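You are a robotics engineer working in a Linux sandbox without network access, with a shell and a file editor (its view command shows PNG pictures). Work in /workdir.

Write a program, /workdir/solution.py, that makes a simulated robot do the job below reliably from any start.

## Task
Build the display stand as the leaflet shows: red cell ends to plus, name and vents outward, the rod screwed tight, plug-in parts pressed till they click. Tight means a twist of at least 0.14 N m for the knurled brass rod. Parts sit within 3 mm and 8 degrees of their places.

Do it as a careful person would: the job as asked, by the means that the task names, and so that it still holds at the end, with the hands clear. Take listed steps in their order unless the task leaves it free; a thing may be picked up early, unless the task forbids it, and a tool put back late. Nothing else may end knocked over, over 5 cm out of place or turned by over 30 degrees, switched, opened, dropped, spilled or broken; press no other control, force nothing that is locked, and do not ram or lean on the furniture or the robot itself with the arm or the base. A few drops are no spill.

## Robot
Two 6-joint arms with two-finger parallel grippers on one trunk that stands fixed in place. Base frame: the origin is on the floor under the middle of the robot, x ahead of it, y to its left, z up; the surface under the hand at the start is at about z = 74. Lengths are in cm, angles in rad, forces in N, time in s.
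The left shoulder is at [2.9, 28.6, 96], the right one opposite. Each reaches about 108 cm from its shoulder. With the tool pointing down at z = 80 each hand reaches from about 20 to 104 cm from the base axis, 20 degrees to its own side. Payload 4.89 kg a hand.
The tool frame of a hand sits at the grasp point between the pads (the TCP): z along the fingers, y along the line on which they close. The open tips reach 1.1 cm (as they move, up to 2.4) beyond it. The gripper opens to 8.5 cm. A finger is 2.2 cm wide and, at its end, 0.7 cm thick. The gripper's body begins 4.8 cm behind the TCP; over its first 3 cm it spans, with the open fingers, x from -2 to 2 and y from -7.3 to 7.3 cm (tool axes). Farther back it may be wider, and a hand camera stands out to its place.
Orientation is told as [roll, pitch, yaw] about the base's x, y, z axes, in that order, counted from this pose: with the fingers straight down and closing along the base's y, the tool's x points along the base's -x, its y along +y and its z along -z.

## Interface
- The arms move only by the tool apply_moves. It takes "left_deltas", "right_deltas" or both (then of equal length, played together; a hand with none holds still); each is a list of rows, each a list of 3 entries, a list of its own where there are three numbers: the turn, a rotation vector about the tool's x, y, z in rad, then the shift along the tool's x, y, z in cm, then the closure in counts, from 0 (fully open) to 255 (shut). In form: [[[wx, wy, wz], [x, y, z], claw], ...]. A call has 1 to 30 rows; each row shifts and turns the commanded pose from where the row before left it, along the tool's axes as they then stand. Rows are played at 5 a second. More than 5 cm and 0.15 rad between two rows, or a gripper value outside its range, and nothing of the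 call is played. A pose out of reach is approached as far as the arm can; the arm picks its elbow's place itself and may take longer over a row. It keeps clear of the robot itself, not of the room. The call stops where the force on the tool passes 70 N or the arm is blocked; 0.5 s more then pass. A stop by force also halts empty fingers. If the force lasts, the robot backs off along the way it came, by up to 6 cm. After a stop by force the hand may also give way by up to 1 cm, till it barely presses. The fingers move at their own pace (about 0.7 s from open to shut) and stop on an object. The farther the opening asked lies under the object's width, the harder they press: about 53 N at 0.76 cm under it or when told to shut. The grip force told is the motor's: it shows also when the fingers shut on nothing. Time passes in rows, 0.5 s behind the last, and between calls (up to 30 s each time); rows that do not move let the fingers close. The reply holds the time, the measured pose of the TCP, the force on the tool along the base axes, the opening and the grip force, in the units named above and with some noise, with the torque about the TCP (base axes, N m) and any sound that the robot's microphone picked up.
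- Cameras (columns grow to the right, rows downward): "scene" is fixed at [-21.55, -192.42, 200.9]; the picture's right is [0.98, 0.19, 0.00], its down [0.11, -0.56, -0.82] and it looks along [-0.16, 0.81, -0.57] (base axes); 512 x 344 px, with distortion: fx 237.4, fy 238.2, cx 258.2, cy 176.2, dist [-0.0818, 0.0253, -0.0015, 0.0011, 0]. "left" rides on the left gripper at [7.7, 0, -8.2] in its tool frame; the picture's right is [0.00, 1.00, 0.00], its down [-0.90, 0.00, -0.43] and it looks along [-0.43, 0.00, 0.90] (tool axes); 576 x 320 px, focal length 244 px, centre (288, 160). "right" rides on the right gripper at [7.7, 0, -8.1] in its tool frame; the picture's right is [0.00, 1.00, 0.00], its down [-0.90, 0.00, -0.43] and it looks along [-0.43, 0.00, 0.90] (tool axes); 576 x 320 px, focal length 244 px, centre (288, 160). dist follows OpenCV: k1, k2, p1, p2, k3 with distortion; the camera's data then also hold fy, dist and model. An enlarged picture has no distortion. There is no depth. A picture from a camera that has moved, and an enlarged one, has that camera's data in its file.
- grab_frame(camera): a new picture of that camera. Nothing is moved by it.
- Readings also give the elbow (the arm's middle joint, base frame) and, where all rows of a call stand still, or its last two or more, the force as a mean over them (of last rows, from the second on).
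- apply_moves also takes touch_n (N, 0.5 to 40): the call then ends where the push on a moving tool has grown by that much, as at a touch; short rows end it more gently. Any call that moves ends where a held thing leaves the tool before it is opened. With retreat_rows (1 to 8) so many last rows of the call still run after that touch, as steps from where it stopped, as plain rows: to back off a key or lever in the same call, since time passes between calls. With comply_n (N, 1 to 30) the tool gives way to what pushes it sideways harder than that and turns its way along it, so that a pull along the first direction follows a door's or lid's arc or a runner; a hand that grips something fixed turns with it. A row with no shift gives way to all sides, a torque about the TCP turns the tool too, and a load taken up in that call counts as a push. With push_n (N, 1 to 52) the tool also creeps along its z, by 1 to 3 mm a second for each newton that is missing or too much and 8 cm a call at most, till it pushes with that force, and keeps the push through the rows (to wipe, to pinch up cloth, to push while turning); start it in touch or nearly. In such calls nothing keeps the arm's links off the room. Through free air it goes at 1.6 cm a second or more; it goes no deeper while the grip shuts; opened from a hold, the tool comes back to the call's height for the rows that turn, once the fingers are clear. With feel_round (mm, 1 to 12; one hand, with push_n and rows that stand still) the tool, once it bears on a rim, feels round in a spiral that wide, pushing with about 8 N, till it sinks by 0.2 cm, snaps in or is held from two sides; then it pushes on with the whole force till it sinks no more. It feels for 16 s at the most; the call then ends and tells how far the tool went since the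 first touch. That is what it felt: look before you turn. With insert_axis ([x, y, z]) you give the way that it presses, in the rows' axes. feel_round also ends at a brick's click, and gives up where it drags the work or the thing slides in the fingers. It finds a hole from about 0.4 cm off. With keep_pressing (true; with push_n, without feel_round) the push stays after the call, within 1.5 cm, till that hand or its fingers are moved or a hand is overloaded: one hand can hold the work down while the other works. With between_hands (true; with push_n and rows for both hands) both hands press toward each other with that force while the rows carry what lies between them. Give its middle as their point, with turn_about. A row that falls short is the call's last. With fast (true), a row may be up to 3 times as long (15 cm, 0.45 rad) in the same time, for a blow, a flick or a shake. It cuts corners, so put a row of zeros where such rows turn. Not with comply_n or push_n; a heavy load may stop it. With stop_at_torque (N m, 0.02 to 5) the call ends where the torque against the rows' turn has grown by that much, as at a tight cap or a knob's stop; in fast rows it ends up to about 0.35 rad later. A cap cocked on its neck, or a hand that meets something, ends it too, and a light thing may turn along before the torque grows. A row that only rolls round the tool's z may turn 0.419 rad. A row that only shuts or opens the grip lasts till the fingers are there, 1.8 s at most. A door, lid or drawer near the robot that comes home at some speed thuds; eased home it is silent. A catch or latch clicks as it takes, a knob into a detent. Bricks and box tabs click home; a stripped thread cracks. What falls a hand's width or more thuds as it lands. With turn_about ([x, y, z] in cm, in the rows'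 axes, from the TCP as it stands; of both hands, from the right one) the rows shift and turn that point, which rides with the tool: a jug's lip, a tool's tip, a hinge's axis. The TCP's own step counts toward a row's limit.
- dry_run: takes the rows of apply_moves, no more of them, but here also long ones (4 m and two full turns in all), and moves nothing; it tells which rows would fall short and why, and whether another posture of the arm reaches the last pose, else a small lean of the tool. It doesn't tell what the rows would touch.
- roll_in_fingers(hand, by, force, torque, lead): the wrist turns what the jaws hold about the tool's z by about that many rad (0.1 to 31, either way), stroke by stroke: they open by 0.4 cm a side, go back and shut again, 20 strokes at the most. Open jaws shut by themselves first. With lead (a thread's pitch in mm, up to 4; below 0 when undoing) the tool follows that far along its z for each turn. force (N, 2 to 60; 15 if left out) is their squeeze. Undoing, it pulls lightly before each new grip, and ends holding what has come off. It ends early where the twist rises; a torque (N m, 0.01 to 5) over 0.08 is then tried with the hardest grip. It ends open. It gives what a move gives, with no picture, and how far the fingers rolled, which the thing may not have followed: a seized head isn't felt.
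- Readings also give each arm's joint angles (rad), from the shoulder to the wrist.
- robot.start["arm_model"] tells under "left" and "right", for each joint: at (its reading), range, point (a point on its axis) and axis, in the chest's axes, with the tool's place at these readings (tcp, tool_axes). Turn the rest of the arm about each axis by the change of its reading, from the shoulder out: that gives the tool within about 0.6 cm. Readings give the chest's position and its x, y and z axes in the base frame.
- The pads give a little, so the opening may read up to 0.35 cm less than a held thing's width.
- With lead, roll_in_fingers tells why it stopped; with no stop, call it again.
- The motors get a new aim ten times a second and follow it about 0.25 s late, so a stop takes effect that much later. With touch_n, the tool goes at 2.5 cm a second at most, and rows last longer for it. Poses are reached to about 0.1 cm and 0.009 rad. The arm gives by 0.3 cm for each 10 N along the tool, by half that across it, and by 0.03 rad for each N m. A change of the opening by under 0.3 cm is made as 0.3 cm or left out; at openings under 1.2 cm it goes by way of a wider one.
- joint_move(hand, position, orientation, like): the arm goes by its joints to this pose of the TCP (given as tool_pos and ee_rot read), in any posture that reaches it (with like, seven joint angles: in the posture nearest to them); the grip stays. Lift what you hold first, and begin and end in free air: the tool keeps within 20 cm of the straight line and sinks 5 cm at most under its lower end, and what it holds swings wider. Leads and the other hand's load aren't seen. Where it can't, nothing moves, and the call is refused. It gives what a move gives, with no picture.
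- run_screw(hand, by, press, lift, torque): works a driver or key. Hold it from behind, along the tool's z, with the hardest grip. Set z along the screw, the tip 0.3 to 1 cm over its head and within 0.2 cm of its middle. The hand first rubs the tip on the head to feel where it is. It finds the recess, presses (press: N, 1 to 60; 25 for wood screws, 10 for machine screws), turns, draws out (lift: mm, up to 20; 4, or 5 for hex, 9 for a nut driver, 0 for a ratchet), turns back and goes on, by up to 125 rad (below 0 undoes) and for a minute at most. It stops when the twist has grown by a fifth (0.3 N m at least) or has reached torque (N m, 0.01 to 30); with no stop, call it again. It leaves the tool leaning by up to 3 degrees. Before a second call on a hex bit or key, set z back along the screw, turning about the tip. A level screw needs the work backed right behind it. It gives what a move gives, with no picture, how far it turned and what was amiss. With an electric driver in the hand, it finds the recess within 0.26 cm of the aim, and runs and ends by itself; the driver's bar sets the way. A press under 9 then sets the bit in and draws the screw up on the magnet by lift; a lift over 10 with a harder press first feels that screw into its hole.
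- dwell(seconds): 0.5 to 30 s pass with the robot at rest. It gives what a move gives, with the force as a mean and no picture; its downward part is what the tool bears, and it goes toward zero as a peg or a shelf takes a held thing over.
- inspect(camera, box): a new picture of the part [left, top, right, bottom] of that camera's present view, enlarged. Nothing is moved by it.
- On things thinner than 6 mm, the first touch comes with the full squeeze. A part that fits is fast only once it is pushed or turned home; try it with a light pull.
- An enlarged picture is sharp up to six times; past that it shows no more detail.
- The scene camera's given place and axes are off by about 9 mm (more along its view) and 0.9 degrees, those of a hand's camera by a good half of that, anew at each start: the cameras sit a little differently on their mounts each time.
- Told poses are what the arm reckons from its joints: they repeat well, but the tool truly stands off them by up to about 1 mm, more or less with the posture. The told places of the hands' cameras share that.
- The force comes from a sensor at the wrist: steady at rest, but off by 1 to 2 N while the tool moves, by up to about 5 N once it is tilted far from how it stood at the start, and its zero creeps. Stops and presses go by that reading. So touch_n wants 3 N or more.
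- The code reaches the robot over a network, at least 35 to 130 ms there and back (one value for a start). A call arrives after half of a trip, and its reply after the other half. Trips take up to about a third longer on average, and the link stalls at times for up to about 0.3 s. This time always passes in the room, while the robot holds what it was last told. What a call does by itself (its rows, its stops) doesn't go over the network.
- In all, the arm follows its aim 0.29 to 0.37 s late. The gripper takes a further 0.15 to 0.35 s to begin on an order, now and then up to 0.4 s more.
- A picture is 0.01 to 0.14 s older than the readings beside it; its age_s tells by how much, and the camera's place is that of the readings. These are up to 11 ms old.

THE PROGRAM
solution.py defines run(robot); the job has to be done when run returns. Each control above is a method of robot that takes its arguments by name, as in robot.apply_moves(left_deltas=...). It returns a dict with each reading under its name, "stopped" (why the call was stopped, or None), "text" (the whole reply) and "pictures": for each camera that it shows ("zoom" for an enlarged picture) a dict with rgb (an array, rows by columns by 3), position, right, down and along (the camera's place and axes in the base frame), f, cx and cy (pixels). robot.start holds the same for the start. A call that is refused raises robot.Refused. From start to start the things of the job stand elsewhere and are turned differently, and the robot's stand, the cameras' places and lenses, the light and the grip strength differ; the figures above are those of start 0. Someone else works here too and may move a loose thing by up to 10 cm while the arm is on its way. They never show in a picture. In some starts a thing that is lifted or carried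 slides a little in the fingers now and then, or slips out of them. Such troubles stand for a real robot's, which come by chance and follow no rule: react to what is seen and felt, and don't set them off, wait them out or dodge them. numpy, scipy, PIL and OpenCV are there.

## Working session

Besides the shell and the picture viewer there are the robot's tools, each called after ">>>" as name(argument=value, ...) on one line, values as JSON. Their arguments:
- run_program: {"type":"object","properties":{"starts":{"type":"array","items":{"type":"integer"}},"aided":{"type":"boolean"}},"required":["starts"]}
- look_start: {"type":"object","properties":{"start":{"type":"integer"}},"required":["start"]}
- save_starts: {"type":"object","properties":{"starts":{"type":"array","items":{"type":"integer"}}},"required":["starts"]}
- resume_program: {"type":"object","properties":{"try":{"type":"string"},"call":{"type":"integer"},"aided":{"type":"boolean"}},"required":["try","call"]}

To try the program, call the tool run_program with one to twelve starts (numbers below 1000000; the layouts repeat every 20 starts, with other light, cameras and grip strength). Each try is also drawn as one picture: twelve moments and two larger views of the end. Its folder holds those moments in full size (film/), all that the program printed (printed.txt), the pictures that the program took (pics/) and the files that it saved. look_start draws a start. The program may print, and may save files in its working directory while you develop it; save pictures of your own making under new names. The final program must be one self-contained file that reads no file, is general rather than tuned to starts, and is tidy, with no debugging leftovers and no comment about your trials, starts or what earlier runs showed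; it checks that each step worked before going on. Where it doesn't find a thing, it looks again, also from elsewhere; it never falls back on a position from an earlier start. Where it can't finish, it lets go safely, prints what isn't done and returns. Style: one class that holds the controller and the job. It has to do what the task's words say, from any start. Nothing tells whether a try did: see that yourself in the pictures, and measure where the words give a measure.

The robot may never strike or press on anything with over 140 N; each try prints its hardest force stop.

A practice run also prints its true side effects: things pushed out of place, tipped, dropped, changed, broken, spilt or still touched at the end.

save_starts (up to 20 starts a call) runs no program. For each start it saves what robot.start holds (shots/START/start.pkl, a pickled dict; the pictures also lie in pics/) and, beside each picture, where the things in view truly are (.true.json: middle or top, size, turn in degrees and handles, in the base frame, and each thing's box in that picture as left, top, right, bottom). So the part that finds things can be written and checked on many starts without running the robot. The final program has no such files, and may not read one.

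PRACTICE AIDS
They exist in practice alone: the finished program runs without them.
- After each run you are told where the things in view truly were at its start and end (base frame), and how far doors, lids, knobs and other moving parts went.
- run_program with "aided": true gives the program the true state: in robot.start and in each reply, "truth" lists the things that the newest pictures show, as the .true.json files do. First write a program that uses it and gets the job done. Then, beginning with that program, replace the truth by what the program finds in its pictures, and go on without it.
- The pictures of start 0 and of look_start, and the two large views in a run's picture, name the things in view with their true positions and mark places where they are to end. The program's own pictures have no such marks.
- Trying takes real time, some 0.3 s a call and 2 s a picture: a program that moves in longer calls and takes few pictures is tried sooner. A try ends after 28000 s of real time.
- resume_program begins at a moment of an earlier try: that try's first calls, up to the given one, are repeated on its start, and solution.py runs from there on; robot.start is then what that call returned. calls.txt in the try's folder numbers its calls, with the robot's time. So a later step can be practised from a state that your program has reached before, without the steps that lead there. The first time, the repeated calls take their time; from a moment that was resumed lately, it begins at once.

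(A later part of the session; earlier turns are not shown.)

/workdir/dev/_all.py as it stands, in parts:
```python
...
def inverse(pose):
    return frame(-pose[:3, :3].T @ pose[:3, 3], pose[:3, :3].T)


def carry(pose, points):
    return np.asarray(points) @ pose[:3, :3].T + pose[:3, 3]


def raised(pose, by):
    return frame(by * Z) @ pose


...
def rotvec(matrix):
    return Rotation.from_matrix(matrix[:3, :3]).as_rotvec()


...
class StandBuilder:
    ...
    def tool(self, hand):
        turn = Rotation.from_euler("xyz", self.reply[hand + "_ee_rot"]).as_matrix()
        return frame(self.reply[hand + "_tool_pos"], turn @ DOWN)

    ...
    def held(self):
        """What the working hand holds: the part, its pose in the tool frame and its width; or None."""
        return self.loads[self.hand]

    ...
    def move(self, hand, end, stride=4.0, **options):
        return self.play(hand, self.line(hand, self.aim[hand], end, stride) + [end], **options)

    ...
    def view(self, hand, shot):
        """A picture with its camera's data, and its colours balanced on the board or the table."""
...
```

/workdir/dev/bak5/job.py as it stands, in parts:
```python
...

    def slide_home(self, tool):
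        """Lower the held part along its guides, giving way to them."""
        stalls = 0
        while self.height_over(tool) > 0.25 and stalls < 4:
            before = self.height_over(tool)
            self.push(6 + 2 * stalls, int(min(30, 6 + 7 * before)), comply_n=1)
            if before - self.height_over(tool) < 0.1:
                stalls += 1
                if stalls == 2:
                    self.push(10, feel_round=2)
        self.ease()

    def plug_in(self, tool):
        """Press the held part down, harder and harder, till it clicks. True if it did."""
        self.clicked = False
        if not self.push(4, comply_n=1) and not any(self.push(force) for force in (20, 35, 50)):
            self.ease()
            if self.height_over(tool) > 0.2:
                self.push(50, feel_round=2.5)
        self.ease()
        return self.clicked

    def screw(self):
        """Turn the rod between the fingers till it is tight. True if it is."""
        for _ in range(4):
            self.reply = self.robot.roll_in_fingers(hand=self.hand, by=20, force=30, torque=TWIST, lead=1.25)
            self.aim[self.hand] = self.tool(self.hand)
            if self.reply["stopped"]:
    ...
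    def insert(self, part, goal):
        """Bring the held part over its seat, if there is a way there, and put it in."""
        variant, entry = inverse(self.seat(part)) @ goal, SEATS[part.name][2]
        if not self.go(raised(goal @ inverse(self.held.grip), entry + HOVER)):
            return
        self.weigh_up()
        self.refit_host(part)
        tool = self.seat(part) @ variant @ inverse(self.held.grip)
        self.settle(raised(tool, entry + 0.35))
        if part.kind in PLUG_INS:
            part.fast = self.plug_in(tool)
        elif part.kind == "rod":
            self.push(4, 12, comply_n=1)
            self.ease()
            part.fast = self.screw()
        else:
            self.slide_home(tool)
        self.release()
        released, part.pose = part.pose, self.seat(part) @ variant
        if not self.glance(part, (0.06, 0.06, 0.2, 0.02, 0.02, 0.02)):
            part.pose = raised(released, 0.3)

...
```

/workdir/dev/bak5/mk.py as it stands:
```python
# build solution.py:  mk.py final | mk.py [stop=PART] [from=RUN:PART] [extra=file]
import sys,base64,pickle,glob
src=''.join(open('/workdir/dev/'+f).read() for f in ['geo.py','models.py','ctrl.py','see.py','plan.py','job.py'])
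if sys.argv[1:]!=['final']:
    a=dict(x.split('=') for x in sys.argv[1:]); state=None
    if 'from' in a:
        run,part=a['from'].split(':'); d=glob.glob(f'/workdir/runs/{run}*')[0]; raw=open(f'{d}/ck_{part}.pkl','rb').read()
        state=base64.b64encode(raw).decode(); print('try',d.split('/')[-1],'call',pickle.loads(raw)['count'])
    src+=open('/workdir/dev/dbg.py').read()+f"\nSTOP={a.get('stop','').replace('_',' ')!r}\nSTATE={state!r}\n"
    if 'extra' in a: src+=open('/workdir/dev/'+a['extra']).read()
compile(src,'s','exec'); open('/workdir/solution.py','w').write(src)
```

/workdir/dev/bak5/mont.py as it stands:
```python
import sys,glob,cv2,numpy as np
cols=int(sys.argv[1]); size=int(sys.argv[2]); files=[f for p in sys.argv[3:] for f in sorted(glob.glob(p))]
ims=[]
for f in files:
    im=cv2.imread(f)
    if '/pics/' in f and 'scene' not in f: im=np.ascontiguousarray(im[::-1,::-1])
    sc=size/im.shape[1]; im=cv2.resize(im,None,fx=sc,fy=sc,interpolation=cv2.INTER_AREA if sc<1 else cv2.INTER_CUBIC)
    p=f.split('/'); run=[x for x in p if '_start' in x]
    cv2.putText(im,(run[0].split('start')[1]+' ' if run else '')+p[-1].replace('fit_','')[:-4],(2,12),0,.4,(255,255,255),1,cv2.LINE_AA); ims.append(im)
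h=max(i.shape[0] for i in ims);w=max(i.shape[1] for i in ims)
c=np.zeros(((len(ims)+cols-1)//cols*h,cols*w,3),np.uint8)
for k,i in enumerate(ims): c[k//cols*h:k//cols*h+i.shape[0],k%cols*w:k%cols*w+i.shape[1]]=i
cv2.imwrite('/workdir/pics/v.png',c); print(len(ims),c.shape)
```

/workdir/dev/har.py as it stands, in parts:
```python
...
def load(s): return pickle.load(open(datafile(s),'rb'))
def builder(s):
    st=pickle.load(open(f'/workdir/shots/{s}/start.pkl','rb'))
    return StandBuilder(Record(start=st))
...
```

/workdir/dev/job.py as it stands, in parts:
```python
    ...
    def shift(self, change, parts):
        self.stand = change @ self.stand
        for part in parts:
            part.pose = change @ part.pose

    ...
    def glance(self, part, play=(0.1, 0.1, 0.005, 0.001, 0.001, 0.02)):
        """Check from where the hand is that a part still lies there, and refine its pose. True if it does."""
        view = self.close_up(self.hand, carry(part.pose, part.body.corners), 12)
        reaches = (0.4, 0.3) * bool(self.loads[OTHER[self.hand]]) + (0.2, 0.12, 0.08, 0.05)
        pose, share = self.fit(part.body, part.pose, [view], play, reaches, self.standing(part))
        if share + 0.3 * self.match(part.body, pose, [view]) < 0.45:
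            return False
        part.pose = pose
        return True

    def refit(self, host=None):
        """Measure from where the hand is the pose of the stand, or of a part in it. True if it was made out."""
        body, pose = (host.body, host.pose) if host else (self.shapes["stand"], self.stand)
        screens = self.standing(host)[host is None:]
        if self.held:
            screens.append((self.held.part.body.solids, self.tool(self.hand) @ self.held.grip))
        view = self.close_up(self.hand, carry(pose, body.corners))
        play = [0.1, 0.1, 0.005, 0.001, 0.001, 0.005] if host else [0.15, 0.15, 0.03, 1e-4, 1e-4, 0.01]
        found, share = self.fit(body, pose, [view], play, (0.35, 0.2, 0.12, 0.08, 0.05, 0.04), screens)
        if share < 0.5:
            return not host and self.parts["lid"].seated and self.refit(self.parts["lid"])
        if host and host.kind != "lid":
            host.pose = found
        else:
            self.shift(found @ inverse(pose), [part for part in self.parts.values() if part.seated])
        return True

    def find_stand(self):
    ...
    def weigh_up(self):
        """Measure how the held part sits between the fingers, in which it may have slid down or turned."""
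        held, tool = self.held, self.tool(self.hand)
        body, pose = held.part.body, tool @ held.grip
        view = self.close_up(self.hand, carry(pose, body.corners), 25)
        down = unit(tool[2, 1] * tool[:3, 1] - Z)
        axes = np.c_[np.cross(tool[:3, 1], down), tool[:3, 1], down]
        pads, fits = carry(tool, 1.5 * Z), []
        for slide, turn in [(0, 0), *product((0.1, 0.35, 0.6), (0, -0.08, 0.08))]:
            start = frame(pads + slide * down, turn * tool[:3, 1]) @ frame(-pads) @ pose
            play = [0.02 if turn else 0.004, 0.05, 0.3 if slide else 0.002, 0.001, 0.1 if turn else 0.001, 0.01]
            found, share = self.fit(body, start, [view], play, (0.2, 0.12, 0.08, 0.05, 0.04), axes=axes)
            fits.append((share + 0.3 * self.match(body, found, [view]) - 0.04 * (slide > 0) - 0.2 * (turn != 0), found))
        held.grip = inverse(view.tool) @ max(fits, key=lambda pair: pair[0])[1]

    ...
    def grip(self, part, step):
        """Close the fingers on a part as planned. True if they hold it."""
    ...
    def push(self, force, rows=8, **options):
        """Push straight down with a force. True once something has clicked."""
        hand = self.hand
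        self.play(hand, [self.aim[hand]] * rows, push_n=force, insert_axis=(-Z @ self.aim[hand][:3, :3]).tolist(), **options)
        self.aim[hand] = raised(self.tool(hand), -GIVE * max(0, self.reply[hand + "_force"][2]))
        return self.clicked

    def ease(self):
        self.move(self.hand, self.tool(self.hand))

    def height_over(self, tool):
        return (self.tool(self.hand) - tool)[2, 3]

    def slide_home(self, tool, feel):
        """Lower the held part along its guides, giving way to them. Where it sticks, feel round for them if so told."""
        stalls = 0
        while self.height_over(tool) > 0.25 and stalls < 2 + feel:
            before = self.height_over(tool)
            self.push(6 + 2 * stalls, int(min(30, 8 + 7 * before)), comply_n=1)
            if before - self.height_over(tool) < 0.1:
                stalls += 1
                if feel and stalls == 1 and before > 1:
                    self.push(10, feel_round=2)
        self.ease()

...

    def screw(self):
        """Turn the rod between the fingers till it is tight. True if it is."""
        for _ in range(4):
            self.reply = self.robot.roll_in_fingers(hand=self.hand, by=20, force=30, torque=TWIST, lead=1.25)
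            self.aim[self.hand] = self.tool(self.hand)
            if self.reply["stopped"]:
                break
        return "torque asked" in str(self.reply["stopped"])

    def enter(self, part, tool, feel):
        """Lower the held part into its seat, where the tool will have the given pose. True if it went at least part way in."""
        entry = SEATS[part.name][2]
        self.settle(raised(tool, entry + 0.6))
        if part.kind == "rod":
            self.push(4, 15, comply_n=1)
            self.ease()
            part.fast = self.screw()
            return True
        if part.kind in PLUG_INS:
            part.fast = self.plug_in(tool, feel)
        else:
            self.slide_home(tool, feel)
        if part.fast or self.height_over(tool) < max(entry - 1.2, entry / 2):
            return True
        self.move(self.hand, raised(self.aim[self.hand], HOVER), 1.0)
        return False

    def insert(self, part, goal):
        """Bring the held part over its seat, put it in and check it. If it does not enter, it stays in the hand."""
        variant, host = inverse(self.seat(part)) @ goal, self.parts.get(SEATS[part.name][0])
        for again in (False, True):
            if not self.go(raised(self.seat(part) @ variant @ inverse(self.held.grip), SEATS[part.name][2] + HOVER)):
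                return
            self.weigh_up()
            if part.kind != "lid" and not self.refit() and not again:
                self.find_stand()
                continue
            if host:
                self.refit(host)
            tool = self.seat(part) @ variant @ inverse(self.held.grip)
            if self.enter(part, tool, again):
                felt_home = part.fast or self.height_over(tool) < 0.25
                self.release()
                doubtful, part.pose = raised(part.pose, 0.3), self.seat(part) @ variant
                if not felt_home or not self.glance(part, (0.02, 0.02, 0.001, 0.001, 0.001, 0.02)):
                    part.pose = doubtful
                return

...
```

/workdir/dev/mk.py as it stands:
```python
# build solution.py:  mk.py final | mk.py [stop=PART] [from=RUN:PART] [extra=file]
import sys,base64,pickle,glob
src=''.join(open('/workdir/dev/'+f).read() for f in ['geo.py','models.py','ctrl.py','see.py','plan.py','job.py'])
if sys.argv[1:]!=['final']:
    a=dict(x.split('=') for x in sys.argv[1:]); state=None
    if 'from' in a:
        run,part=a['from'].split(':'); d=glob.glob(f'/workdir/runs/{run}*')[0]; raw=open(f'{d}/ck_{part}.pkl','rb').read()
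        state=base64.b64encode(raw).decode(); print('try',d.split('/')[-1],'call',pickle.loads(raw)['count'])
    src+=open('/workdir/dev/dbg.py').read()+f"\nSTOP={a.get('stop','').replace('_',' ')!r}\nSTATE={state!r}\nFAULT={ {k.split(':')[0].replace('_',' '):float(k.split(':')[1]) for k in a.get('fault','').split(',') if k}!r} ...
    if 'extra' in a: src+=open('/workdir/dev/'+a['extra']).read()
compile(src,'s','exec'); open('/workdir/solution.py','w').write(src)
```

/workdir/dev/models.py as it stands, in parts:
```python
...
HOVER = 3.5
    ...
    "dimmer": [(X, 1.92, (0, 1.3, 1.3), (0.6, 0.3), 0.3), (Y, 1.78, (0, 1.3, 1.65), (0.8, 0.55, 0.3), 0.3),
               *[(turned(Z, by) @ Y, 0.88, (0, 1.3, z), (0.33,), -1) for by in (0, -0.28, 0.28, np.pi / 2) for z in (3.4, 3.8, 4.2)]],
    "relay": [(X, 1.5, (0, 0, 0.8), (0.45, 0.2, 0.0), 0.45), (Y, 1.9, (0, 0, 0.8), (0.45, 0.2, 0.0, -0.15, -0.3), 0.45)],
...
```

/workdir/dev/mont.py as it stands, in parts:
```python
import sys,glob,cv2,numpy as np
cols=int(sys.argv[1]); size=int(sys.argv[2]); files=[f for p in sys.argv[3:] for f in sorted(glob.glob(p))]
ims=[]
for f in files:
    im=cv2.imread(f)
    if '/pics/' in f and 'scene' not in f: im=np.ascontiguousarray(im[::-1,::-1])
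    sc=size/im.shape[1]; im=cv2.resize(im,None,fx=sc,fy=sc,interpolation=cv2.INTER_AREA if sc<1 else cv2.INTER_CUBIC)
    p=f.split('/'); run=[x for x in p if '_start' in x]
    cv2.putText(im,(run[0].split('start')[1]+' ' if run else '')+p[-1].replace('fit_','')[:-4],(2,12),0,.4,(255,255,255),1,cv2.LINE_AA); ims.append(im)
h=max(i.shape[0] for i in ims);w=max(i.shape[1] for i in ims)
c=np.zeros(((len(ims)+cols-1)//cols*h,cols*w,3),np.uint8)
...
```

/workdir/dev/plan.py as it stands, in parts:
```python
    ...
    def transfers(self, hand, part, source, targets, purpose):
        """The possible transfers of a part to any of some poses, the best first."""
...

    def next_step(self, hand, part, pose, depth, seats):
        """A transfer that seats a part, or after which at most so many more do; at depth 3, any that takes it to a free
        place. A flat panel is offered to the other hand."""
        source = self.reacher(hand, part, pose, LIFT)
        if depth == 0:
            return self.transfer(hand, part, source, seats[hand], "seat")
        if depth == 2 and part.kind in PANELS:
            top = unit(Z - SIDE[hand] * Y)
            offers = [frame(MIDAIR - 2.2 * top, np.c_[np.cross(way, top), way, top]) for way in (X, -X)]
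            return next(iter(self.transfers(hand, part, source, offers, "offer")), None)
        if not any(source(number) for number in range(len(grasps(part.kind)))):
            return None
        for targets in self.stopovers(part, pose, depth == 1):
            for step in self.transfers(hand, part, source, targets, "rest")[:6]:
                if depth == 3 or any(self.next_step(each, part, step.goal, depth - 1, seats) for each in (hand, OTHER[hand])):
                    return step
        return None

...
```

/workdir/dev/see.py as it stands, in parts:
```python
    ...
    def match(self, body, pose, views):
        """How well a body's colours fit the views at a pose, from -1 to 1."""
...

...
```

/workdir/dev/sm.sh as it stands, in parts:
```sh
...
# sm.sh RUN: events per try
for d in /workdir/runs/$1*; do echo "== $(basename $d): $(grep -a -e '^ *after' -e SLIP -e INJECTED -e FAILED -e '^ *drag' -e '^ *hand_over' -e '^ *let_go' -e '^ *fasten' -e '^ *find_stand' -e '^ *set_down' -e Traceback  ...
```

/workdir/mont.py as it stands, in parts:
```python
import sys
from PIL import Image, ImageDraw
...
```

```bash
cd /workdir/dev && for d in /workdir/runs/019*; do echo -n "$(basename $d | cut -c10-): "; sed -n '/^install flange/,$p' $d/log.txt | grep -e "fit.refit" -e "^ *insert" | sed 's/ *insert \(.\).*/|\1/; s/ *fit.refit. \(.\)[a-z]* #[0-9]* share \([0-9.]*\) match \([-0-9.]*\) moved \[\([^ ]*\) \([^ ]*\) .*/\1\2(\4,\5)/' | tr '\n' ' ' | sed 's/0\././g'; echo; done; python3 mont.py 6 250 "/workdir/runs/019_start2[0136]/fit_*_rod_refit.jpg" "/workdir/runs/019_start2[0136]/fit_*_dimmer_refit.jpg" "/workdir/runs/019_start26/fit_05*_stand_refit.jpg"
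```

```text
20: |f s.79(-.,.001) |r s.72(.016,-.01) |k s.00(.,.) l1.00(-.06,.005) d.59(-.004,.063) |k s.00(.,.) l1.00(.053,.) d.63(-.01,-.012) |h s.74(.049,.033) r.80(.014,.001) 
21: |f s.73(-.002,.062) |r s.81(.021,-.02) |k s.00(.,.) l1.00(-.03,-.012) d.50(.002,.032) |h s1.00(.304,-.087) r.81(-.284,.088) 
22: |f s.72(.002,-.014) |r s.69(-.019,.006) |k s.00(.,.) l.95(-.098,.053) d.55(.038,-.005) |h s.74(.114,-.023) r.84(.024,-.042) 
23: |f s.76(-.002,.034) |r s.80(.007,-.015) |k s.00(.,.) l1.00(-.046,.013) d.60(.014,-.011) |h s.84(.04,-.06) r.77(.015,.03) 
24: |f s.77(.014,.05) |r s.82(.003,-.008) |k s.00(.,.) l.99(-.007,-.028) d.57(-.026,.051) |h s.81(.007,-.016) r.76(-.012,.045) 
25: |f s.75(.001,.027) |r s.72(.031,-.014) |k s.00(.,.) l1.00(-.053,.02) d.64(.016,.018) |h s.84(.278,-.093) r.74(-.247,.082) 
26: |f s.73(-.027,.041) |r s.74(.023,-.019) |k s.00(.,.) l1.00(-.01,-.089) d.50(.029,.032) s.00(.,.) l1.00(.054,-.036) d.48(-.027,-.003) |h s.84(.278,-.039) r.41(-.153,.095) |h s.83(.004,.014) r.33(.064,-.028) 
27: |f s.79(-.018,.039) |r s.78(-.011,-.019) |k s.00(.,.) l1.00(-.016,.019) d.57(.012,.025) |h s.82(.273,-.012) r.76(-.29,-.056) 
30: |f s.75(.008,-.004) |r s.74(.004,.03) |k s.00(.,.) l1.00(-.074,.045) d.56(.035,-.023) |h s.93(.344,.004) r.76(-.252,-.106) 
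31: |f s.75(.009,-.02) |r s.71(.013,-.014) |k |k s.00(.,.) l1.00(-.061,.048) d.69(.001,.039) |h s.80(.069,-.036) r.81(-.058,-.013) 
33: |f s.71(.001,.018) |r s.72(.011,-.039) |k s.00(.,.) l1.00(-.061,.073) d.62(.064,-.017) |h s.75(.049,-.046) r.81(-.032,-.031) 
38: |f s.76(.022,-.018) |r s.67(-.02,.019) |k s.00(.,.) l.94(-.035,.016) d.60(.027,.027) |h s.89(.025,-.003) r.81(-.018,-.019) 
18 (750, 1500, 3)
```

View /workdir/pics/v.png

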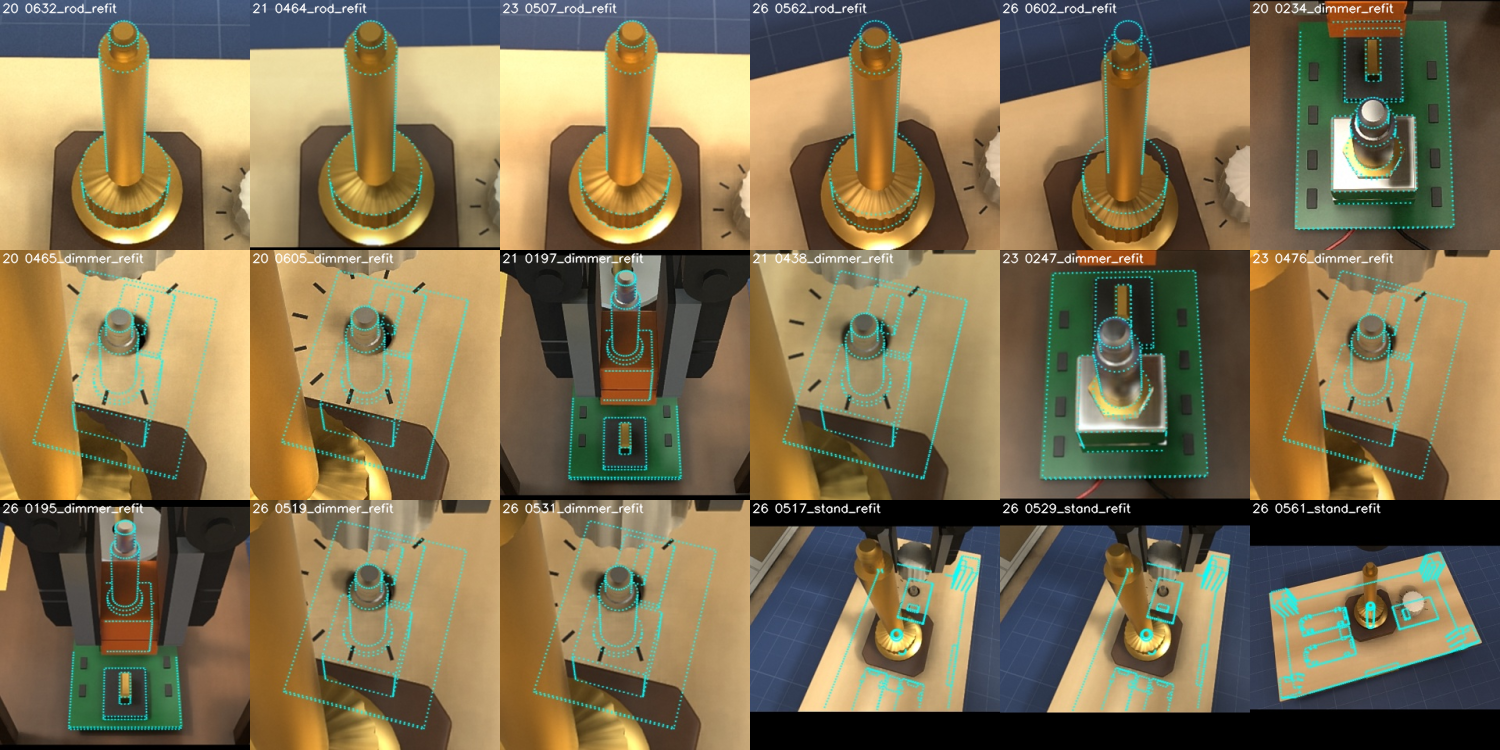

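```bash
cd /workdir/dev && y(){ echo "=== $1"; sed -n "/^install $2/,/^install $3/p" /workdir/runs/019_start$1/log.txt | grep -e "found" -e "plan " -e "after" -e "False" -e "weigh" -e creep -e ROUTE | cut -c1-165 | sed 's/^ *//; s/ height None//; s/fast False//'; }; y 27 relay name; y 38 dimmer relay | grep -v -e creep -e weigh;  y 27 dimmer relay | grep -v -e creep -e weigh
```

```text
=== 27
found relay <[63.1 48.16 74.74] 90> true[-.02 -.05 -.04] tilt90
plan relay -> step left rest w1.9 take<[63.02 48.96 76.98] 180> give<[40.97 9.01 76.99] 180> 20s
weigh relay #245 0.87 0.83 moved [.03 .02 -.06] [-. . -.] true[-.02 -.06 .05] tilt90
weigh relay #247 0.96 0.19 moved [.01 .01 .] [-. -. -.] true[.03 .03 .08] tilt90
creep 0.45 6 off [-.06 -. -.04] rot [.008 .001 .001] z 77.55 f[1.0, 0.1, -0.1]
creep 0.08 3 off [-.03 .02 .23] rot [.001 -.002 .001] z 77.02 f[0.8, 0.4, -0.1]
after relay  true[-.04 .06 4.12] tilt90
found relay <[40.23 9.48 74.75] 90> true[.08 .02 -.05] tilt90
plan relay -> step left rest w1.9 take<[40.92 9.08 76.74] 180> give<[40.97 9.01 76.74] 180> 11s
weigh relay #266 1.00 0.19 moved [.06 -.05 -.11] [-. .01 -.] true[-.06 .03 .15] tilt90
weigh relay #268 0.99 0.17 moved [. -.03 -.01] [-. -. -.] true[-.05 .05 .16] tilt90
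creep 0.45 6 off [. . .02] rot [.002 -.001 -.] z 77.39 f[0.7, -0.7, -0.3]
creep 0.08 3 off [-.04 .02 .2] rot [.002 -.001 -.] z 76.77 f[0.8, -0.2, 0.3]
after relay  true[-.03 .06 4.25] tilt90
found relay <[40.2 9.48 74.74] 90> true[.01 .02 -.04] tilt90
plan relay -> step left rest w1.9 take<[40.89 9.08 76.73] 180> give<[40.97 9.01 76.74] 180> 10s
weigh relay #287 0.99 0.16 moved [.05 -.05 -.1] [-. . .] true[-.02 .02 .08] tilt90
weigh relay #289 1.00 0.15 moved [.01 .01 .01] [-. -. -.] true[-.02 .03 .06] tilt90
creep 0.45 6 off [-.01 -. -.01] rot [-.003 -.007 -.002] z 77.35 f[0.7, 0.0, -0.6]
creep 0.08 3 off [-.01 .01 .22] rot [-.003 -.006 -.002] z 76.78 f[1.4, 0.7, 0.1]
after relay  true[-.08 .08 4.13] tilt90
found relay <[40.23 9.43 74.73] 90> true[.08 -.03 -.03] tilt90
plan relay -> step left rest w1.9 take<[42.6 8.06 76.67] 135> give<[40. 7.34 76.74] 135> 
weigh relay #308 0.90 0.87 moved [-. -.01 .03] [. . -.] true[.04 -. -.02] tilt90
weigh relay #310 1.00 0.22 moved [.04 .05 -.01] [. -.02 .] true[-.09 -.03 .03] tilt0
creep 0.45 6 off [.02 .04 .02] rot [.003 -.002 .002] z 77.36 f[2.7, -0.7, -2.5]
creep 0.08 3 off [.01 .01 .27] rot [.004 -.001 .005] z 76.81 f[3.0, -0.5, -1.2]
after relay  true[-.07 -.04 4.03] tilt0
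found relay <[40.89 9. 74.] 0> true[.01 -. .] tilt0
plan relay -> step left seat w1.5 take<[40.89 9. 76.8] 180> give<[57.04 -.53 79.46] 180> 
weigh relay #329 0.94 0.21 moved [.01 . -.] [-. . .] true[-.01 -.03 -.01] tilt0
weigh relay #331 0.94 0.19 moved [.02 .01 -.02] [-. . -.] true[.06 -.03 .02] tilt1
after relay height 0.000 fast True true[.02 .02 .02] tilt0
=== 38
found dimmer <[40.74 35. 76.45] 111> true[.04 -.1 -.09] tilt111
plan dimmer -> step left rest w0.88 take<[38.38 32.21 77.08] 168> give<[36.93 9.51 76.86] 168> 31s
-> False 21s
after dimmer  true[.06 .03 -.09] tilt111
found dimmer <[40.72 34.98 76.42] 111> true[-.03 -.08 -.06] tilt111
plan dimmer -> step left rest w0.88 take<[38.35 32.2 77.05] 168> give<[36.93 9.51 76.86] 168> 10s
-> False 27s
after dimmer  true[-.04 -.06 -.06] tilt111
found dimmer <[40.74 35. 76.38] 111> true[.05 -.1 -.02] tilt111
plan dimmer -> step left rest w0.88 take<[38.37 32.22 77.02] 168> give<[36.94 9.51 76.87] 168> 9s
after dimmer  true[.12 -.26 4.04] tilt109
found dimmer <[39.11 6.03 75.99] 108> true[.04 .02 -.05] tilt108
plan dimmer -> step left rest w0.88 take<[37.44 9.41 76.91] 178> give<[37.61 5.57 76.85] 178> 18s
after dimmer  true[-.02 -.12 3.98] tilt108
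found dimmer <[38.32 1.9 75.99] 108> true[-.02 .01 -.05] tilt108
plan dimmer -> step right rest w1.78 take<[37.82 5.28 76.9] 132> give<[37.68 3.91 76.71] 120> 
found dimmer <[38.35 1.91 76.07] 108> true[-.05 -. -.12] tilt108
plan dimmer -> step right rest w1.78 take<[37.85 5.3 76.98] 132> give<[37.71 3.89 76.77] 120> 
-> False 12s
after dimmer  true[-.04 -.02 -.12] tilt108
found dimmer <[38.35 1.9 76.05] 108> true[-.04 .01 -.1] tilt108
plan dimmer -> step right rest w1.78 take<[37.84 5.28 76.96] 132> give<[37.71 3.89 76.77] 120> 
after dimmer  true[-.01 -.07 4.11] tilt0
found dimmer <[39.05 1.99 74.06] 0> true[-.05 .01 -.04] tilt0
plan dimmer -> step right seat w1.92 take<[37.75 1.98 77.2] 180> give<[56.97 -2.7 79.46] 180> 
after dimmer height 0.000 fast True true[-.06 .04 .] tilt0
=== 27
found dimmer <[42.47 41.99 76.66] 112> true[-.03 -.02 -.06] tilt112
plan dimmer -> step left rest w0.88 take<[38.68 40.6 76.83] 177> give<[37.41 12.03 76.68] 177> 73s
after dimmer  true[. .04 3.94] tilt112
found dimmer <[41.7 11.14 75.96] 108> true[.03 -.06 -.02] tilt108
plan dimmer -> step left rest w0.88 take<[38.03 12.04 76.89] 178> give<[37.6 10.53 76.86] 178> 15s
after dimmer  true[-.04 .04 4.01] tilt108
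found dimmer <[38.23 6.81 75.94] 108> true[-. .05 .] tilt108
plan dimmer -> step right rest w1.78 take<[37.8 10.29 76.28] 117> give<[37.17 7.53 76.99] 135> 3s
found dimmer <[38.24 6.83 75.98] 108> true[-.02 .03 -.04] tilt108
plan dimmer -> step right rest w1.78 take<[37.82 10.31 76.32] 117> give<[37.2 7.53 76.99] 135> 
-> False 9s
after dimmer  true[-.02 .03 -.04] tilt108
found dimmer <[38.23 6.84 75.99] 108> true[-. .03 -.05] tilt108
plan dimmer -> step right rest w1.78 take<[37.85 10.24 76.9] 132> give<[37.7 8.87 76.72] 120> 
after dimmer  true[.07 .09 3.87] tilt0
found dimmer <[38.94 7.06 74.03] 0> true[-.04 -.06 -.01] tilt0
plan dimmer -> step right seat w1.92 take<[37.64 7.06 77.17] 180> give<[57. 2.31 79.41] 180> 
after dimmer height 0.000 fast True true[-.08 .03 .05] tilt0
```

```bash
cd /workdir/dev && for s in 38 27; do sed -n "/^install dimmer/,/^install relay/p" /workdir/runs/019_start$s/log.txt | grep -B6 -e "-> False" | grep -v -e "plan " -e found -e identify -e "> [01]" | cut -c1-260; done; grep -h "ROUTE" /workdir/runs/019*/log.txt | wc -l;  grep -h -e "^ *#" /workdir/runs/019*/log.txt | grep -v -e push -e roll | sed 's/.*w[0-9.]* //' | sed 's/[0-9.]\+/N/g' | cut -c1-150 | sort | uniq -c | sort -rn | head
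```

```text
  grip dimmer @136
    fit[glance] dimmer #139 share 0.65 match 0.44 moved [-.016 -.097 -.] [-. -. .001]
    fit[glance] dimmer #142 share 0.67 match 0.20 moved [.001 -.033 -.001] [-. -. -.003]
    -> False 21s
--
  grip dimmer @157
    fit[glance] dimmer #160 share 0.69 match 0.47 moved [-.001 -.008 .001] [. -. .001]
    fit[glance] dimmer #163 share 0.67 match 0.11 moved [.015 -.005 -.] [-. -. -.001]
    -> False 27s
--
  grip dimmer @227
    fit[glance] dimmer #230 share 0.50 match 0.10 moved [-.006 .019 -.001] [-. . -.003]
    fit[glance] dimmer #233 share 0.43 match 0.04 moved [.007 -.02 -.001] [. . .001]
    -> False 12s
  grip dimmer @178
    #180 t383 apply r n20  p[36.16 12.92 79.1] f[1.8, -1.5, -2.4] w3.81 right hand out of reach, approached as far as the arm can: row 18 (row 18: the arm would meet the other arm; short by 0.4 cm and 0.052 rad)
    #181 t384 apply r n3  p[36.14 12.91 79.09] f[1.8, -1.5, -2.2] w3.81 right hand out of reach, approached as far as the arm can: row 1 (row 1: the arm would meet the other arm; short by 0.6 cm and 0.07 rad)
    #182 t385 apply r n3  p[36.14 12.91 79.1] f[2.0, -1.6, -2.1] w3.81 right hand out of reach, approached as far as the arm can: row 1 (row 1: the arm would meet the other arm; short by 0.6 cm and 0.07 rad)
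    -> False 9s
2
     38 N: TOUCH
     21 N: the arm would meet the robot's body; short by N cm and N rad)
      3 N: the held thing left the tool
      3 N: the arm would meet the other arm; short by N cm and N rad)
```

```bash
cd /workdir/dev && sed -n '140,146p;230,236p' /workdir/runs/019_start38/calls.txt | cut -c1-220; grep -h -B1 "robot's body" /workdir/runs/019*/log.txt | grep -v -e "^--" | cut -c1-110 | head -24; python3 mont.py 5 280 "/workdir/runs/019_start38/fit_01[346]*_dimmer_glance.jpg" "/workdir/runs/019_start38/fit_023*_dimmer_glance.jpg" "/workdir/runs/019_start38/fit_018*_dimmer_*.jpg"
```

```text
140 263.1 s apply_moves
141 265.3 s apply_moves
142 265.4 s inspect
143 266.8 s apply_moves
144 268.2 s apply_moves
145 270.2 s apply_moves
146 273.6 s apply_moves
230 467.8 s inspect
231 470.6 s apply_moves
232 472.8 s apply_moves
233 472.9 s inspect
234 474.9 s apply_moves
235 478.7 s apply_moves
236 478.9 s inspect
  study knob @483
    #486 t987 apply l n6  p[23.97 22.82 87.59] f[0.2, 0.3, 0.3] w1.4 left hand out of reach, approached as far
    #487 t988 apply l n3  p[23.95 22.83 87.6] f[0.2, 0.4, 0.5] w1.4 left hand out of reach, approached as far 
    #488 t989 apply l n3  p[23.95 22.83 87.6] f[0.2, 0.3, 0.3] w1.4 left hand out of reach, approached as far 
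  study dimmer @124
    #127 t234 apply l n9  p[28.95 27.07 88.58] f[-0.8, 0.1, 0.6] w2.17 left hand out of reach, approached as f
    #128 t235 apply l n3  p[28.98 27.09 88.59] f[-1.2, 0.1, 0.4] w2.17 left hand out of reach, approached as f
    #129 t236 apply l n3  p[28.98 27.09 88.59] f[-1.1, 0.2, 0.2] w2.17 left hand out of reach, approached as f
    #130 t237 apply l n3  p[28.69 27.17 88.19] f[-1.0, -0.4, 0.6] w2.17 left hand out of reach, approached as 
    #131 t238 apply l n3  p[28.68 27.16 88.19] f[-0.7, -0.2, 0.5] w2.17 left hand out of reach, approached as 
    #132 t238 apply l n3  p[28.68 27.16 88.19] f[-0.9, -0.1, 0.4] w2.17 left hand out of reach, approached as 
  study dimmer @145
    #148 t276 apply l n9  p[29.23 27.17 88.39] f[-0.7, -0.5, 0.2] w2.2 left hand out of reach, approached as f
    #149 t277 apply l n3  p[29.22 27.16 88.39] f[-0.8, -0.4, 0.1] w2.2 left hand out of reach, approached as f
    #150 t278 apply l n3  p[29.22 27.16 88.39] f[-0.9, 0.0, 0.1] w2.2 left hand out of reach, approached as fa
    #151 t279 apply l n5  p[28.28 27.08 87.41] f[-0.6, -0.1, 0.4] w2.2 left hand out of reach, approached as f
    #152 t280 apply l n3  p[28.29 27.08 87.42] f[-0.4, -0.3, 0.3] w2.2 left hand out of reach, approached as f
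    #153 t281 apply l n3  p[28.29 27.08 87.42] f[-0.6, -0.4, 0.1] w2.2 left hand out of reach, approached as f
  study dimmer @166
    #169 t326 apply l n9  p[29.15 27.23 88.46] f[-0.8, 0.0, 0.3] w2.23 left hand out of reach, approached as f
    #170 t327 apply l n3  p[29.16 27.23 88.47] f[-1.0, 0.3, 0.3] w2.23 left hand out of reach, approached as f
    #171 t328 apply l n3  p[29.16 27.23 88.47] f[-1.2, 0.0, 0.4] w2.23 left hand out of reach, approached as f
    #172 t330 apply l n5  p[28.66 27.19 87.91] f[-0.8, -0.2, 0.6] w2.23 left hand out of reach, approached as 
    #173 t331 apply l n3  p[28.66 27.19 87.91] f[-1.0, -0.1, 0.6] w2.23 left hand out of reach, approached as 
10 (560, 1400, 3)
```

View /workdir/pics/v.png

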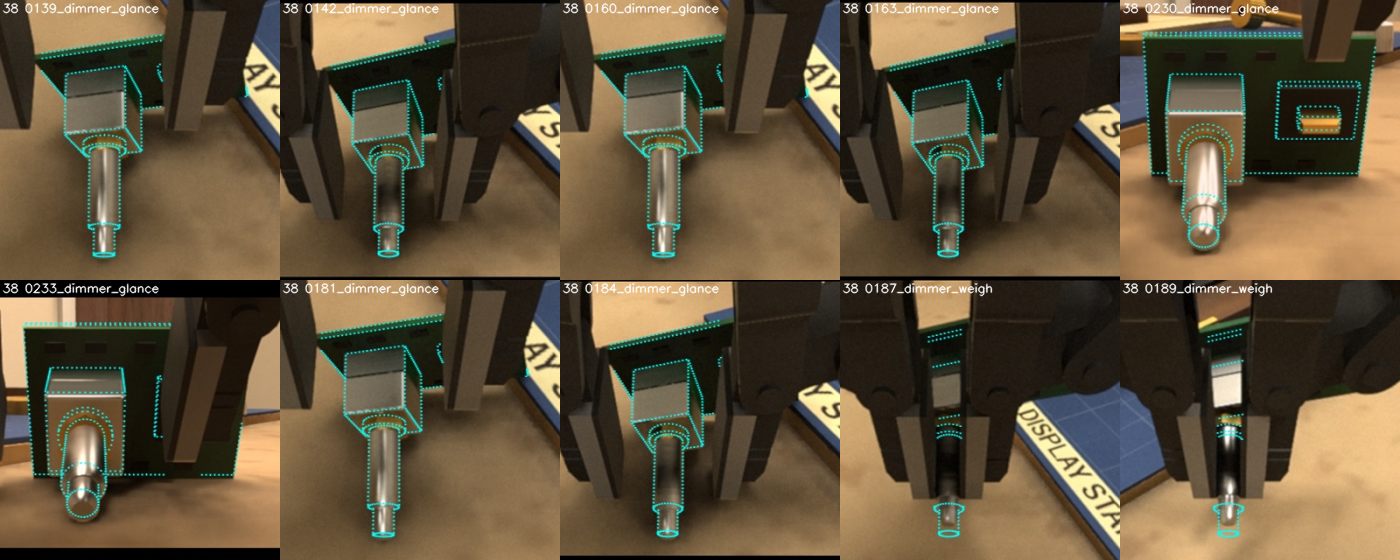

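```bash
cd /workdir/dev && cat > ed.py <<'E'
def sub(f,a,b):
    s=open(f).read(); assert s.count(a)==1,(f,s.count(a),a); open(f,'w').write(s.replace(a,b))
def between(f,a,b,new):
    s=open(f).read(); i=s.index(a); j=s.index(b,i); open(f,'w').write(s[:i]+new+s[j:])
E
python3 - <<'E'
from ed import *
sub('models.py','for z in (3.4, 3.8, 4.2)]','for z in (3.7, 4.0, 4.25)]')
sub('job.py','[view]) < 0.45:','[view]) < 0.35:')
sub('job.py','''play = [0.02 if turn else 0.004, 0.05, 0.3 if slide else 0.002, 0.001, 0.1 if turn else 0.001, 0.01]''','''play = [0.02 if turn else 0.002, 0.003, 0.3 if slide else 0.002, 0.001, 0.1 if turn else 0.001, 0.002]''')
sub('job.py','''        if share < 0.5:
            return not host and self.parts["lid"].seated and self.refit(self.parts["lid"])
        if host and host.kind != "lid":
            host.pose = found
        else:
            self.shift(found @ inverse(pose), [part for part in self.parts.values() if part.seated])
        return True
''','''        if share > 0.45 and host and host.kind != "lid":
            host.pose = found
        elif share > 0.45:
            self.shift(found @ inverse(pose), [part for part in self.parts.values() if part.seated])
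        return share > 0.45
''')
sub('job.py','''        """Measure from where the hand is the pose of the stand, or of a part in it. True if it was made out."""''','''        """Measure from where the hand is the pose of a part in the stand, or of the whole by its floor or its lid.
        True if it was made out."""''')
between('job.py','    def slide_home','    def screw','''    def slide_home(self, tool):
        """Lower the held part along its guides, giving way to them. Where it catches, feel round for the way on."""
        stalls = 0
        while self.height_over(tool) > 0.25 and stalls < 3:
            before = self.height_over(tool)
            self.push(6 + stalls, int(min(30, 8 + 7 * before)), comply_n=1)
            if before - self.height_over(tool) < 0.1:
                stalls += 1
                if before > 1:
                    self.push(9, feel_round=1 + stalls / 2)
        self.ease()

    def plug_in(self, tool, entry):
        """Press the held part down, harder and harder, till it clicks. If it bears on a rim, feel round for the socket first."""
        self.clicked = False
        self.push(4, 12, comply_n=1)
        touched = self.height_over(tool)
        if not self.clicked and not self.push(20) and self.height_over(tool) > max(touched - 0.08, entry - 0.3):
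            self.ease()
            self.push(20, feel_round=2.5)
        for force in (35, 50):
            if not self.clicked and self.height_over(tool) > -0.3:
                self.push(force)
        self.ease()
        return self.clicked

''')
sub('job.py','def enter(self, part, tool, feel):','def enter(self, part, tool):')
sub('job.py','self.plug_in(tool, feel)','self.plug_in(tool, entry)')
sub('job.py','self.slide_home(tool, feel)','self.slide_home(tool)')
sub('job.py','''        if part.fast or self.height_over(tool) < max(entry - 1.2, entry / 2):
            return True
        self.move(self.hand, raised(self.aim[self.hand], HOVER), 1.0)''','''        if part.fast or -0.4 < self.height_over(tool) < max(entry - 1.2, entry / 2):
            return True
        self.move(self.hand, raised(self.aim[self.hand], entry + HOVER - self.height_over(tool)), 1.0)''')
sub('job.py','self.enter(part, tool, again)','self.enter(part, tool)')
sub('job.py','''            if part.kind != "lid" and not self.refit() and not again:''','''            if part.kind != "lid" and not self.refit(self.parts["lid"] if self.parts["rod"].seated else None) and not again:''')
sub('plan.py','''            for step in self.transfers(hand, part, source, targets, "rest")[:6]:
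''','''            steps = self.transfers(hand, part, source, targets, "rest")
            for step in [step for step in steps if not np.allclose(step.take, step.give, atol=0.4)][:6]:
''')
E
for s in 30:name 38:vent 25:left; do sed -n "/^install ${s#*:}/,/after/p" /workdir/runs/019_start${s%:*}/log.txt | grep -e weigh -e marks| cut -c1-150; done; grep -h marks /workdir/runs/019*/log.txt | awk '{printf "%s ",$2}'
```

```text
    marks 0.7 y [-. 1. .]
  weigh long panel #216 0.83 0.09 moved [.04 -.01 .33] [. . -.] true[-.05 .01 -.34] tilt0
    weigh long panel #218 0.94 0.16 moved [.01 .01 -.01] [. -. .] true[-.01 -.04 -.3] tilt0
    marks 0.51 y [-. -1. .]
  weigh long panel #355 0.88 0.06 moved [.03 . .32] [-. -. -.] true[-. -.06 -.32] tilt0
    weigh long panel #357 0.97 0.08 moved [. -.01 -.01] [. -. -.] true[-.05 -.06 -.37] tilt0
  weigh end panel #299 0.90 0.11 moved [.05 -.01 -.03] [. . .] true[-.04 .04 -.] tilt0
    weigh end panel #301 0.96 0.12 moved [-.01 -.01 -.] [-. -. .] true[.03 .09 .05] tilt1
0.71 0.48 0.7 0.48 0.71 0.24 0.7 0.48 0.71 0.35 0.71 0.54 0.69 0.3 0.71 0.49 0.7 0.64 0.49 0.7 0.26 0.71 0.46 0.7 0.51 0.26 
```

```bash
cd /workdir/dev && python3 - <<'E'
from ed import *
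sub('job.py','''            fits.append((share + 0.3 * self.match(body, found, [view]) - 0.04 * (slide > 0) - 0.2 * (turn != 0), found))
''','''            risen = (carry(pose, body.middle) - carry(found, body.middle)) @ down > 0.15
            fits.append((share + 0.3 * self.match(body, found, [view]) - 0.04 * (slide > 0) - 0.2 * (turn != 0) - risen, found))
''')
E
cat > t23.py <<'E'
from har import *
import glob,collections
def unpack(d):
    v=Record(**{k:x for k,x in d.items() if k not in('png','tones')}); v.rgb=cv2.imdecode(d['png'],1); v.image=v.rgb.astype(np.float32)
    t=cv2.imdecode(d['tones'],-1); v.tones=np.ascontiguousarray(t).view('<i4')[...,0]-1; return v
def truth(d,part,m):
    t=d['truth'] or []
    if isinstance(t,dict): t=[x for v in t.values() for x in (v if isinstance(v,list) else [])]
    key={"front cell":"cell","back cell":"cell","dimmer":"dimmer board","left panel":"end panel","right panel":"end panel","rod":"brass rod"}.get(part,part)
    c=[x for x in t if key in x['name'] and 'centre' in x]
    return min(c,key=lambda x:np.linalg.norm(x['centre']-m)) if c else None
if __name__=='__main__':
  b=builder(0); res=collections.defaultdict(list)
  for f in sorted(glob.glob(f'/workdir/runs/{sys.argv[1]}*/weigh_*.pkl')):
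    d=pickle.load(open(f,'rb')); v=unpack(d['view']); p=b.parts[d['part']]; b.hand=d['hand']
    b.loads[b.hand]=Record(part=p,grip=d['grip'],width=d['width']); b.close_up=lambda *a:v; b.tool=lambda h:d['tool']
    b.weigh_up(); m0,m1=[carry(v.tool@g,p.body.middle) for g in (d['grip'],b.held.grip)]; t=truth(d,d['part'],m1)
    if not t: continue
    e0,e1=t['centre']-m0,t['centre']-m1; res[p.kind].append(e1)
    if np.abs(e1).max()>.17 or np.abs(m1-m0).max()>.14: print(f[-25:-4],p.kind,'before',e0.round(2),'after',e1.round(2),'rot',rotvec(b.held.grip@inverse(d['grip'])).round(2),'tilt',t.get('tilt'),round(np.degrees(np.arccos((v.tool@b.held.grip)[2,2].clip(-1,1)))))
  for k,e in res.items(): print(k,len(e),np.median(e,0).round(2),np.std(e,0).round(2))
E
export OMP_NUM_THREADS=1 OPENBLAS_NUM_THREADS=1; time python3 t23.py 019
```

```text
19_start21/weigh_0118 cell before [ 0.02 -0.12  0.18] after [ 0.03 -0.11  0.18] rot [ 0. -0.  0.] tilt 0 0
19_start21/weigh_0145 dimmer before [-0.    0.18  0.  ] after [0.04 0.18 0.02] rot [-0. -0. -0.] tilt 108 108
19_start21/weigh_0147 dimmer before [0.03 0.03 0.17] after [0.05 0.01 0.2 ] rot [ 0.  0. -0.] tilt 1 0
19_start21/weigh_0251 long panel before [0.04 0.09 0.18] after [0.04 0.07 0.18] rot [ 0.  0. -0.] tilt 1 0
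19_start22/weigh_0408 rod before [-0.09  0.17  0.06] after [-0.08  0.19  0.05] rot [-0. -0.  0.] tilt 0 0
19_start23/weigh_0103 cell before [-0.08 -0.16  0.09] after [-0.07 -0.19  0.13] rot [ 0. -0.  0.] tilt 0 0
19_start23/weigh_0222 relay before [-0.03  0.04 -0.  ] after [0.   0.03 0.2 ] rot [-0.   -0.03 -0.  ] tilt 90 88
19_start23/weigh_0303 long panel before [0.02 0.09 0.02] after [ 0.04  0.09 -0.13] rot [ 0. -0.  0.] tilt 0 0
19_start24/weigh_0149 dimmer before [-0.01 -0.02 -0.02] after [-0.06 -0.02  0.19] rot [ 0. -0.  0.] tilt 0 0
19_start24/weigh_0184 dimmer before [ 0.01 -0.15 -0.11] after [ 0.06 -0.19 -0.12] rot [-0.  0. -0.] tilt 1 0
19_start25/weigh_0364 lid before [-0.05  0.02 -0.42] after [-0.06  0.04  0.09] rot [-0.  0. -0.] tilt 0 0
19_start26/weigh_0061 weight before [ 0.1  -0.   -0.01] after [ 0.11 -0.02  0.18] rot [0. 0. 0.] tilt 0 0
19_start26/weigh_0114 cell before [0.   0.04 0.08] after [ 0.02  0.03 -0.07] rot [-0.  0. -0.] tilt 11 32
19_start26/weigh_0514 knob before [-0.1   0.07  0.18] after [-0.12  0.08  0.18] rot [-0. -0.  0.] tilt 0 4
19_start26/weigh_0516 knob before [-0.06  0.06  0.21] after [-0.07  0.09  0.24] rot [ 0. -0.  0.] tilt 4 0
19_start26/weigh_0528 knob before [-0.06  0.16  0.32] after [-0.08  0.18  0.32] rot [0. 0. 0.] tilt 2 0
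19_start27/weigh_0268 relay before [-0.05  0.02  0.16] after [-0.07  0.05  0.2 ] rot [-0. -0. -0.] tilt 90 90
19_start27/weigh_0516 rod before [ 0.05 -0.   -0.01] after [ 0.02  0.01 -0.17] rot [-0. -0.  0.] tilt 96 96
19_start30/weigh_0218 long panel before [ 0.   -0.03 -0.31] after [-0.03 -0.04 -0.3 ] rot [ 0. -0.  0.] tilt 0 0
19_start31/weigh_0108 cell before [-0.07  0.17  0.  ] after [-0.09  0.19 -0.03] rot [ 0.  0. -0.] tilt 11 6
19_start31/weigh_0133 cell before [-0.12  0.19  0.11] after [-0.11  0.21  0.07] rot [0. 0. 0.] tilt 0 0
19_start31/weigh_0250 relay before [ 0.06  0.05 -0.03] after [0.03 0.1  0.24] rot [-0.    0.15  0.  ] tilt 0 8
19_start31/weigh_0271 relay before [ 0.02 -0.   -0.14] after [0.02 0.02 0.04] rot [-0.    0.05  0.  ] tilt 1 3
19_start31/weigh_0348 end panel before [-0.05  0.03 -0.35] after [-0.06  0.03  0.02] rot [0. 0. 0.] tilt 0 0
19_start31/weigh_0541 knob before [-0.02 -0.07 -0.2 ] after [-0.   -0.09  0.  ] rot [-0.  0. -0.] tilt 0 0
19_start38/weigh_0187 dimmer before [0.12 0.23 0.  ] after [0.16 0.25 0.06] rot [-0.  0. -0.] tilt 109 111
19_start38/weigh_0189 dimmer before [ 0.23 -0.26  0.16] after [ 0.24 -0.27  0.17] rot [ 0. -0.  0.] tilt 109 111
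19_start38/weigh_0357 long panel before [-0.05 -0.07 -0.38] after [-0.05 -0.06 -0.37] rot [ 0. -0. -0.] tilt 0 0
19_start38/weigh_0489 flange before [ 0.08  0.03 -0.1 ] after [ 0.07  0.02 -0.19] rot [ 0. -0. -0.] tilt 0 0
weight 24 [ 0.02 -0.01 -0.01] [0.06 0.06 0.07]
cell 48 [-0.01 -0.04 -0.01] [0.05 0.08 0.07]
dimmer 68 [-0.   -0.    0.02] [0.06 0.08 0.07]
relay 38 [-0.02  0.01  0.05] [0.05 0.05 0.06]
long panel 48 [-0.    0.01  0.02] [0.04 0.06 0.09]
end panel 48 [-0.01  0.01  0.02] [0.05 0.04 0.05]
lid 24 [-0.02  0.01  0.05] [0.05 0.06 0.06]
flange 24 [ 0.01 -0.01  0.01] [0.05 0.05 0.07]
rod 44 [ 0.01 -0.01  0.04] [0.06 0.06 0.07]
knob 30 [ 0.01 -0.01  0.09] [0.06 0.07 0.08]
head 26 [ 0.02 -0.02  0.03] [0.06 0.06 0.05]
real	0m44.384s
user	0m43.054s
sys	0m0.466s
```

```bash
cd /workdir/dev && python3 mk.py stop=none fault=all:0.25,long_panel:0.4,end_panel:0.35
```

```text
(no output)
```

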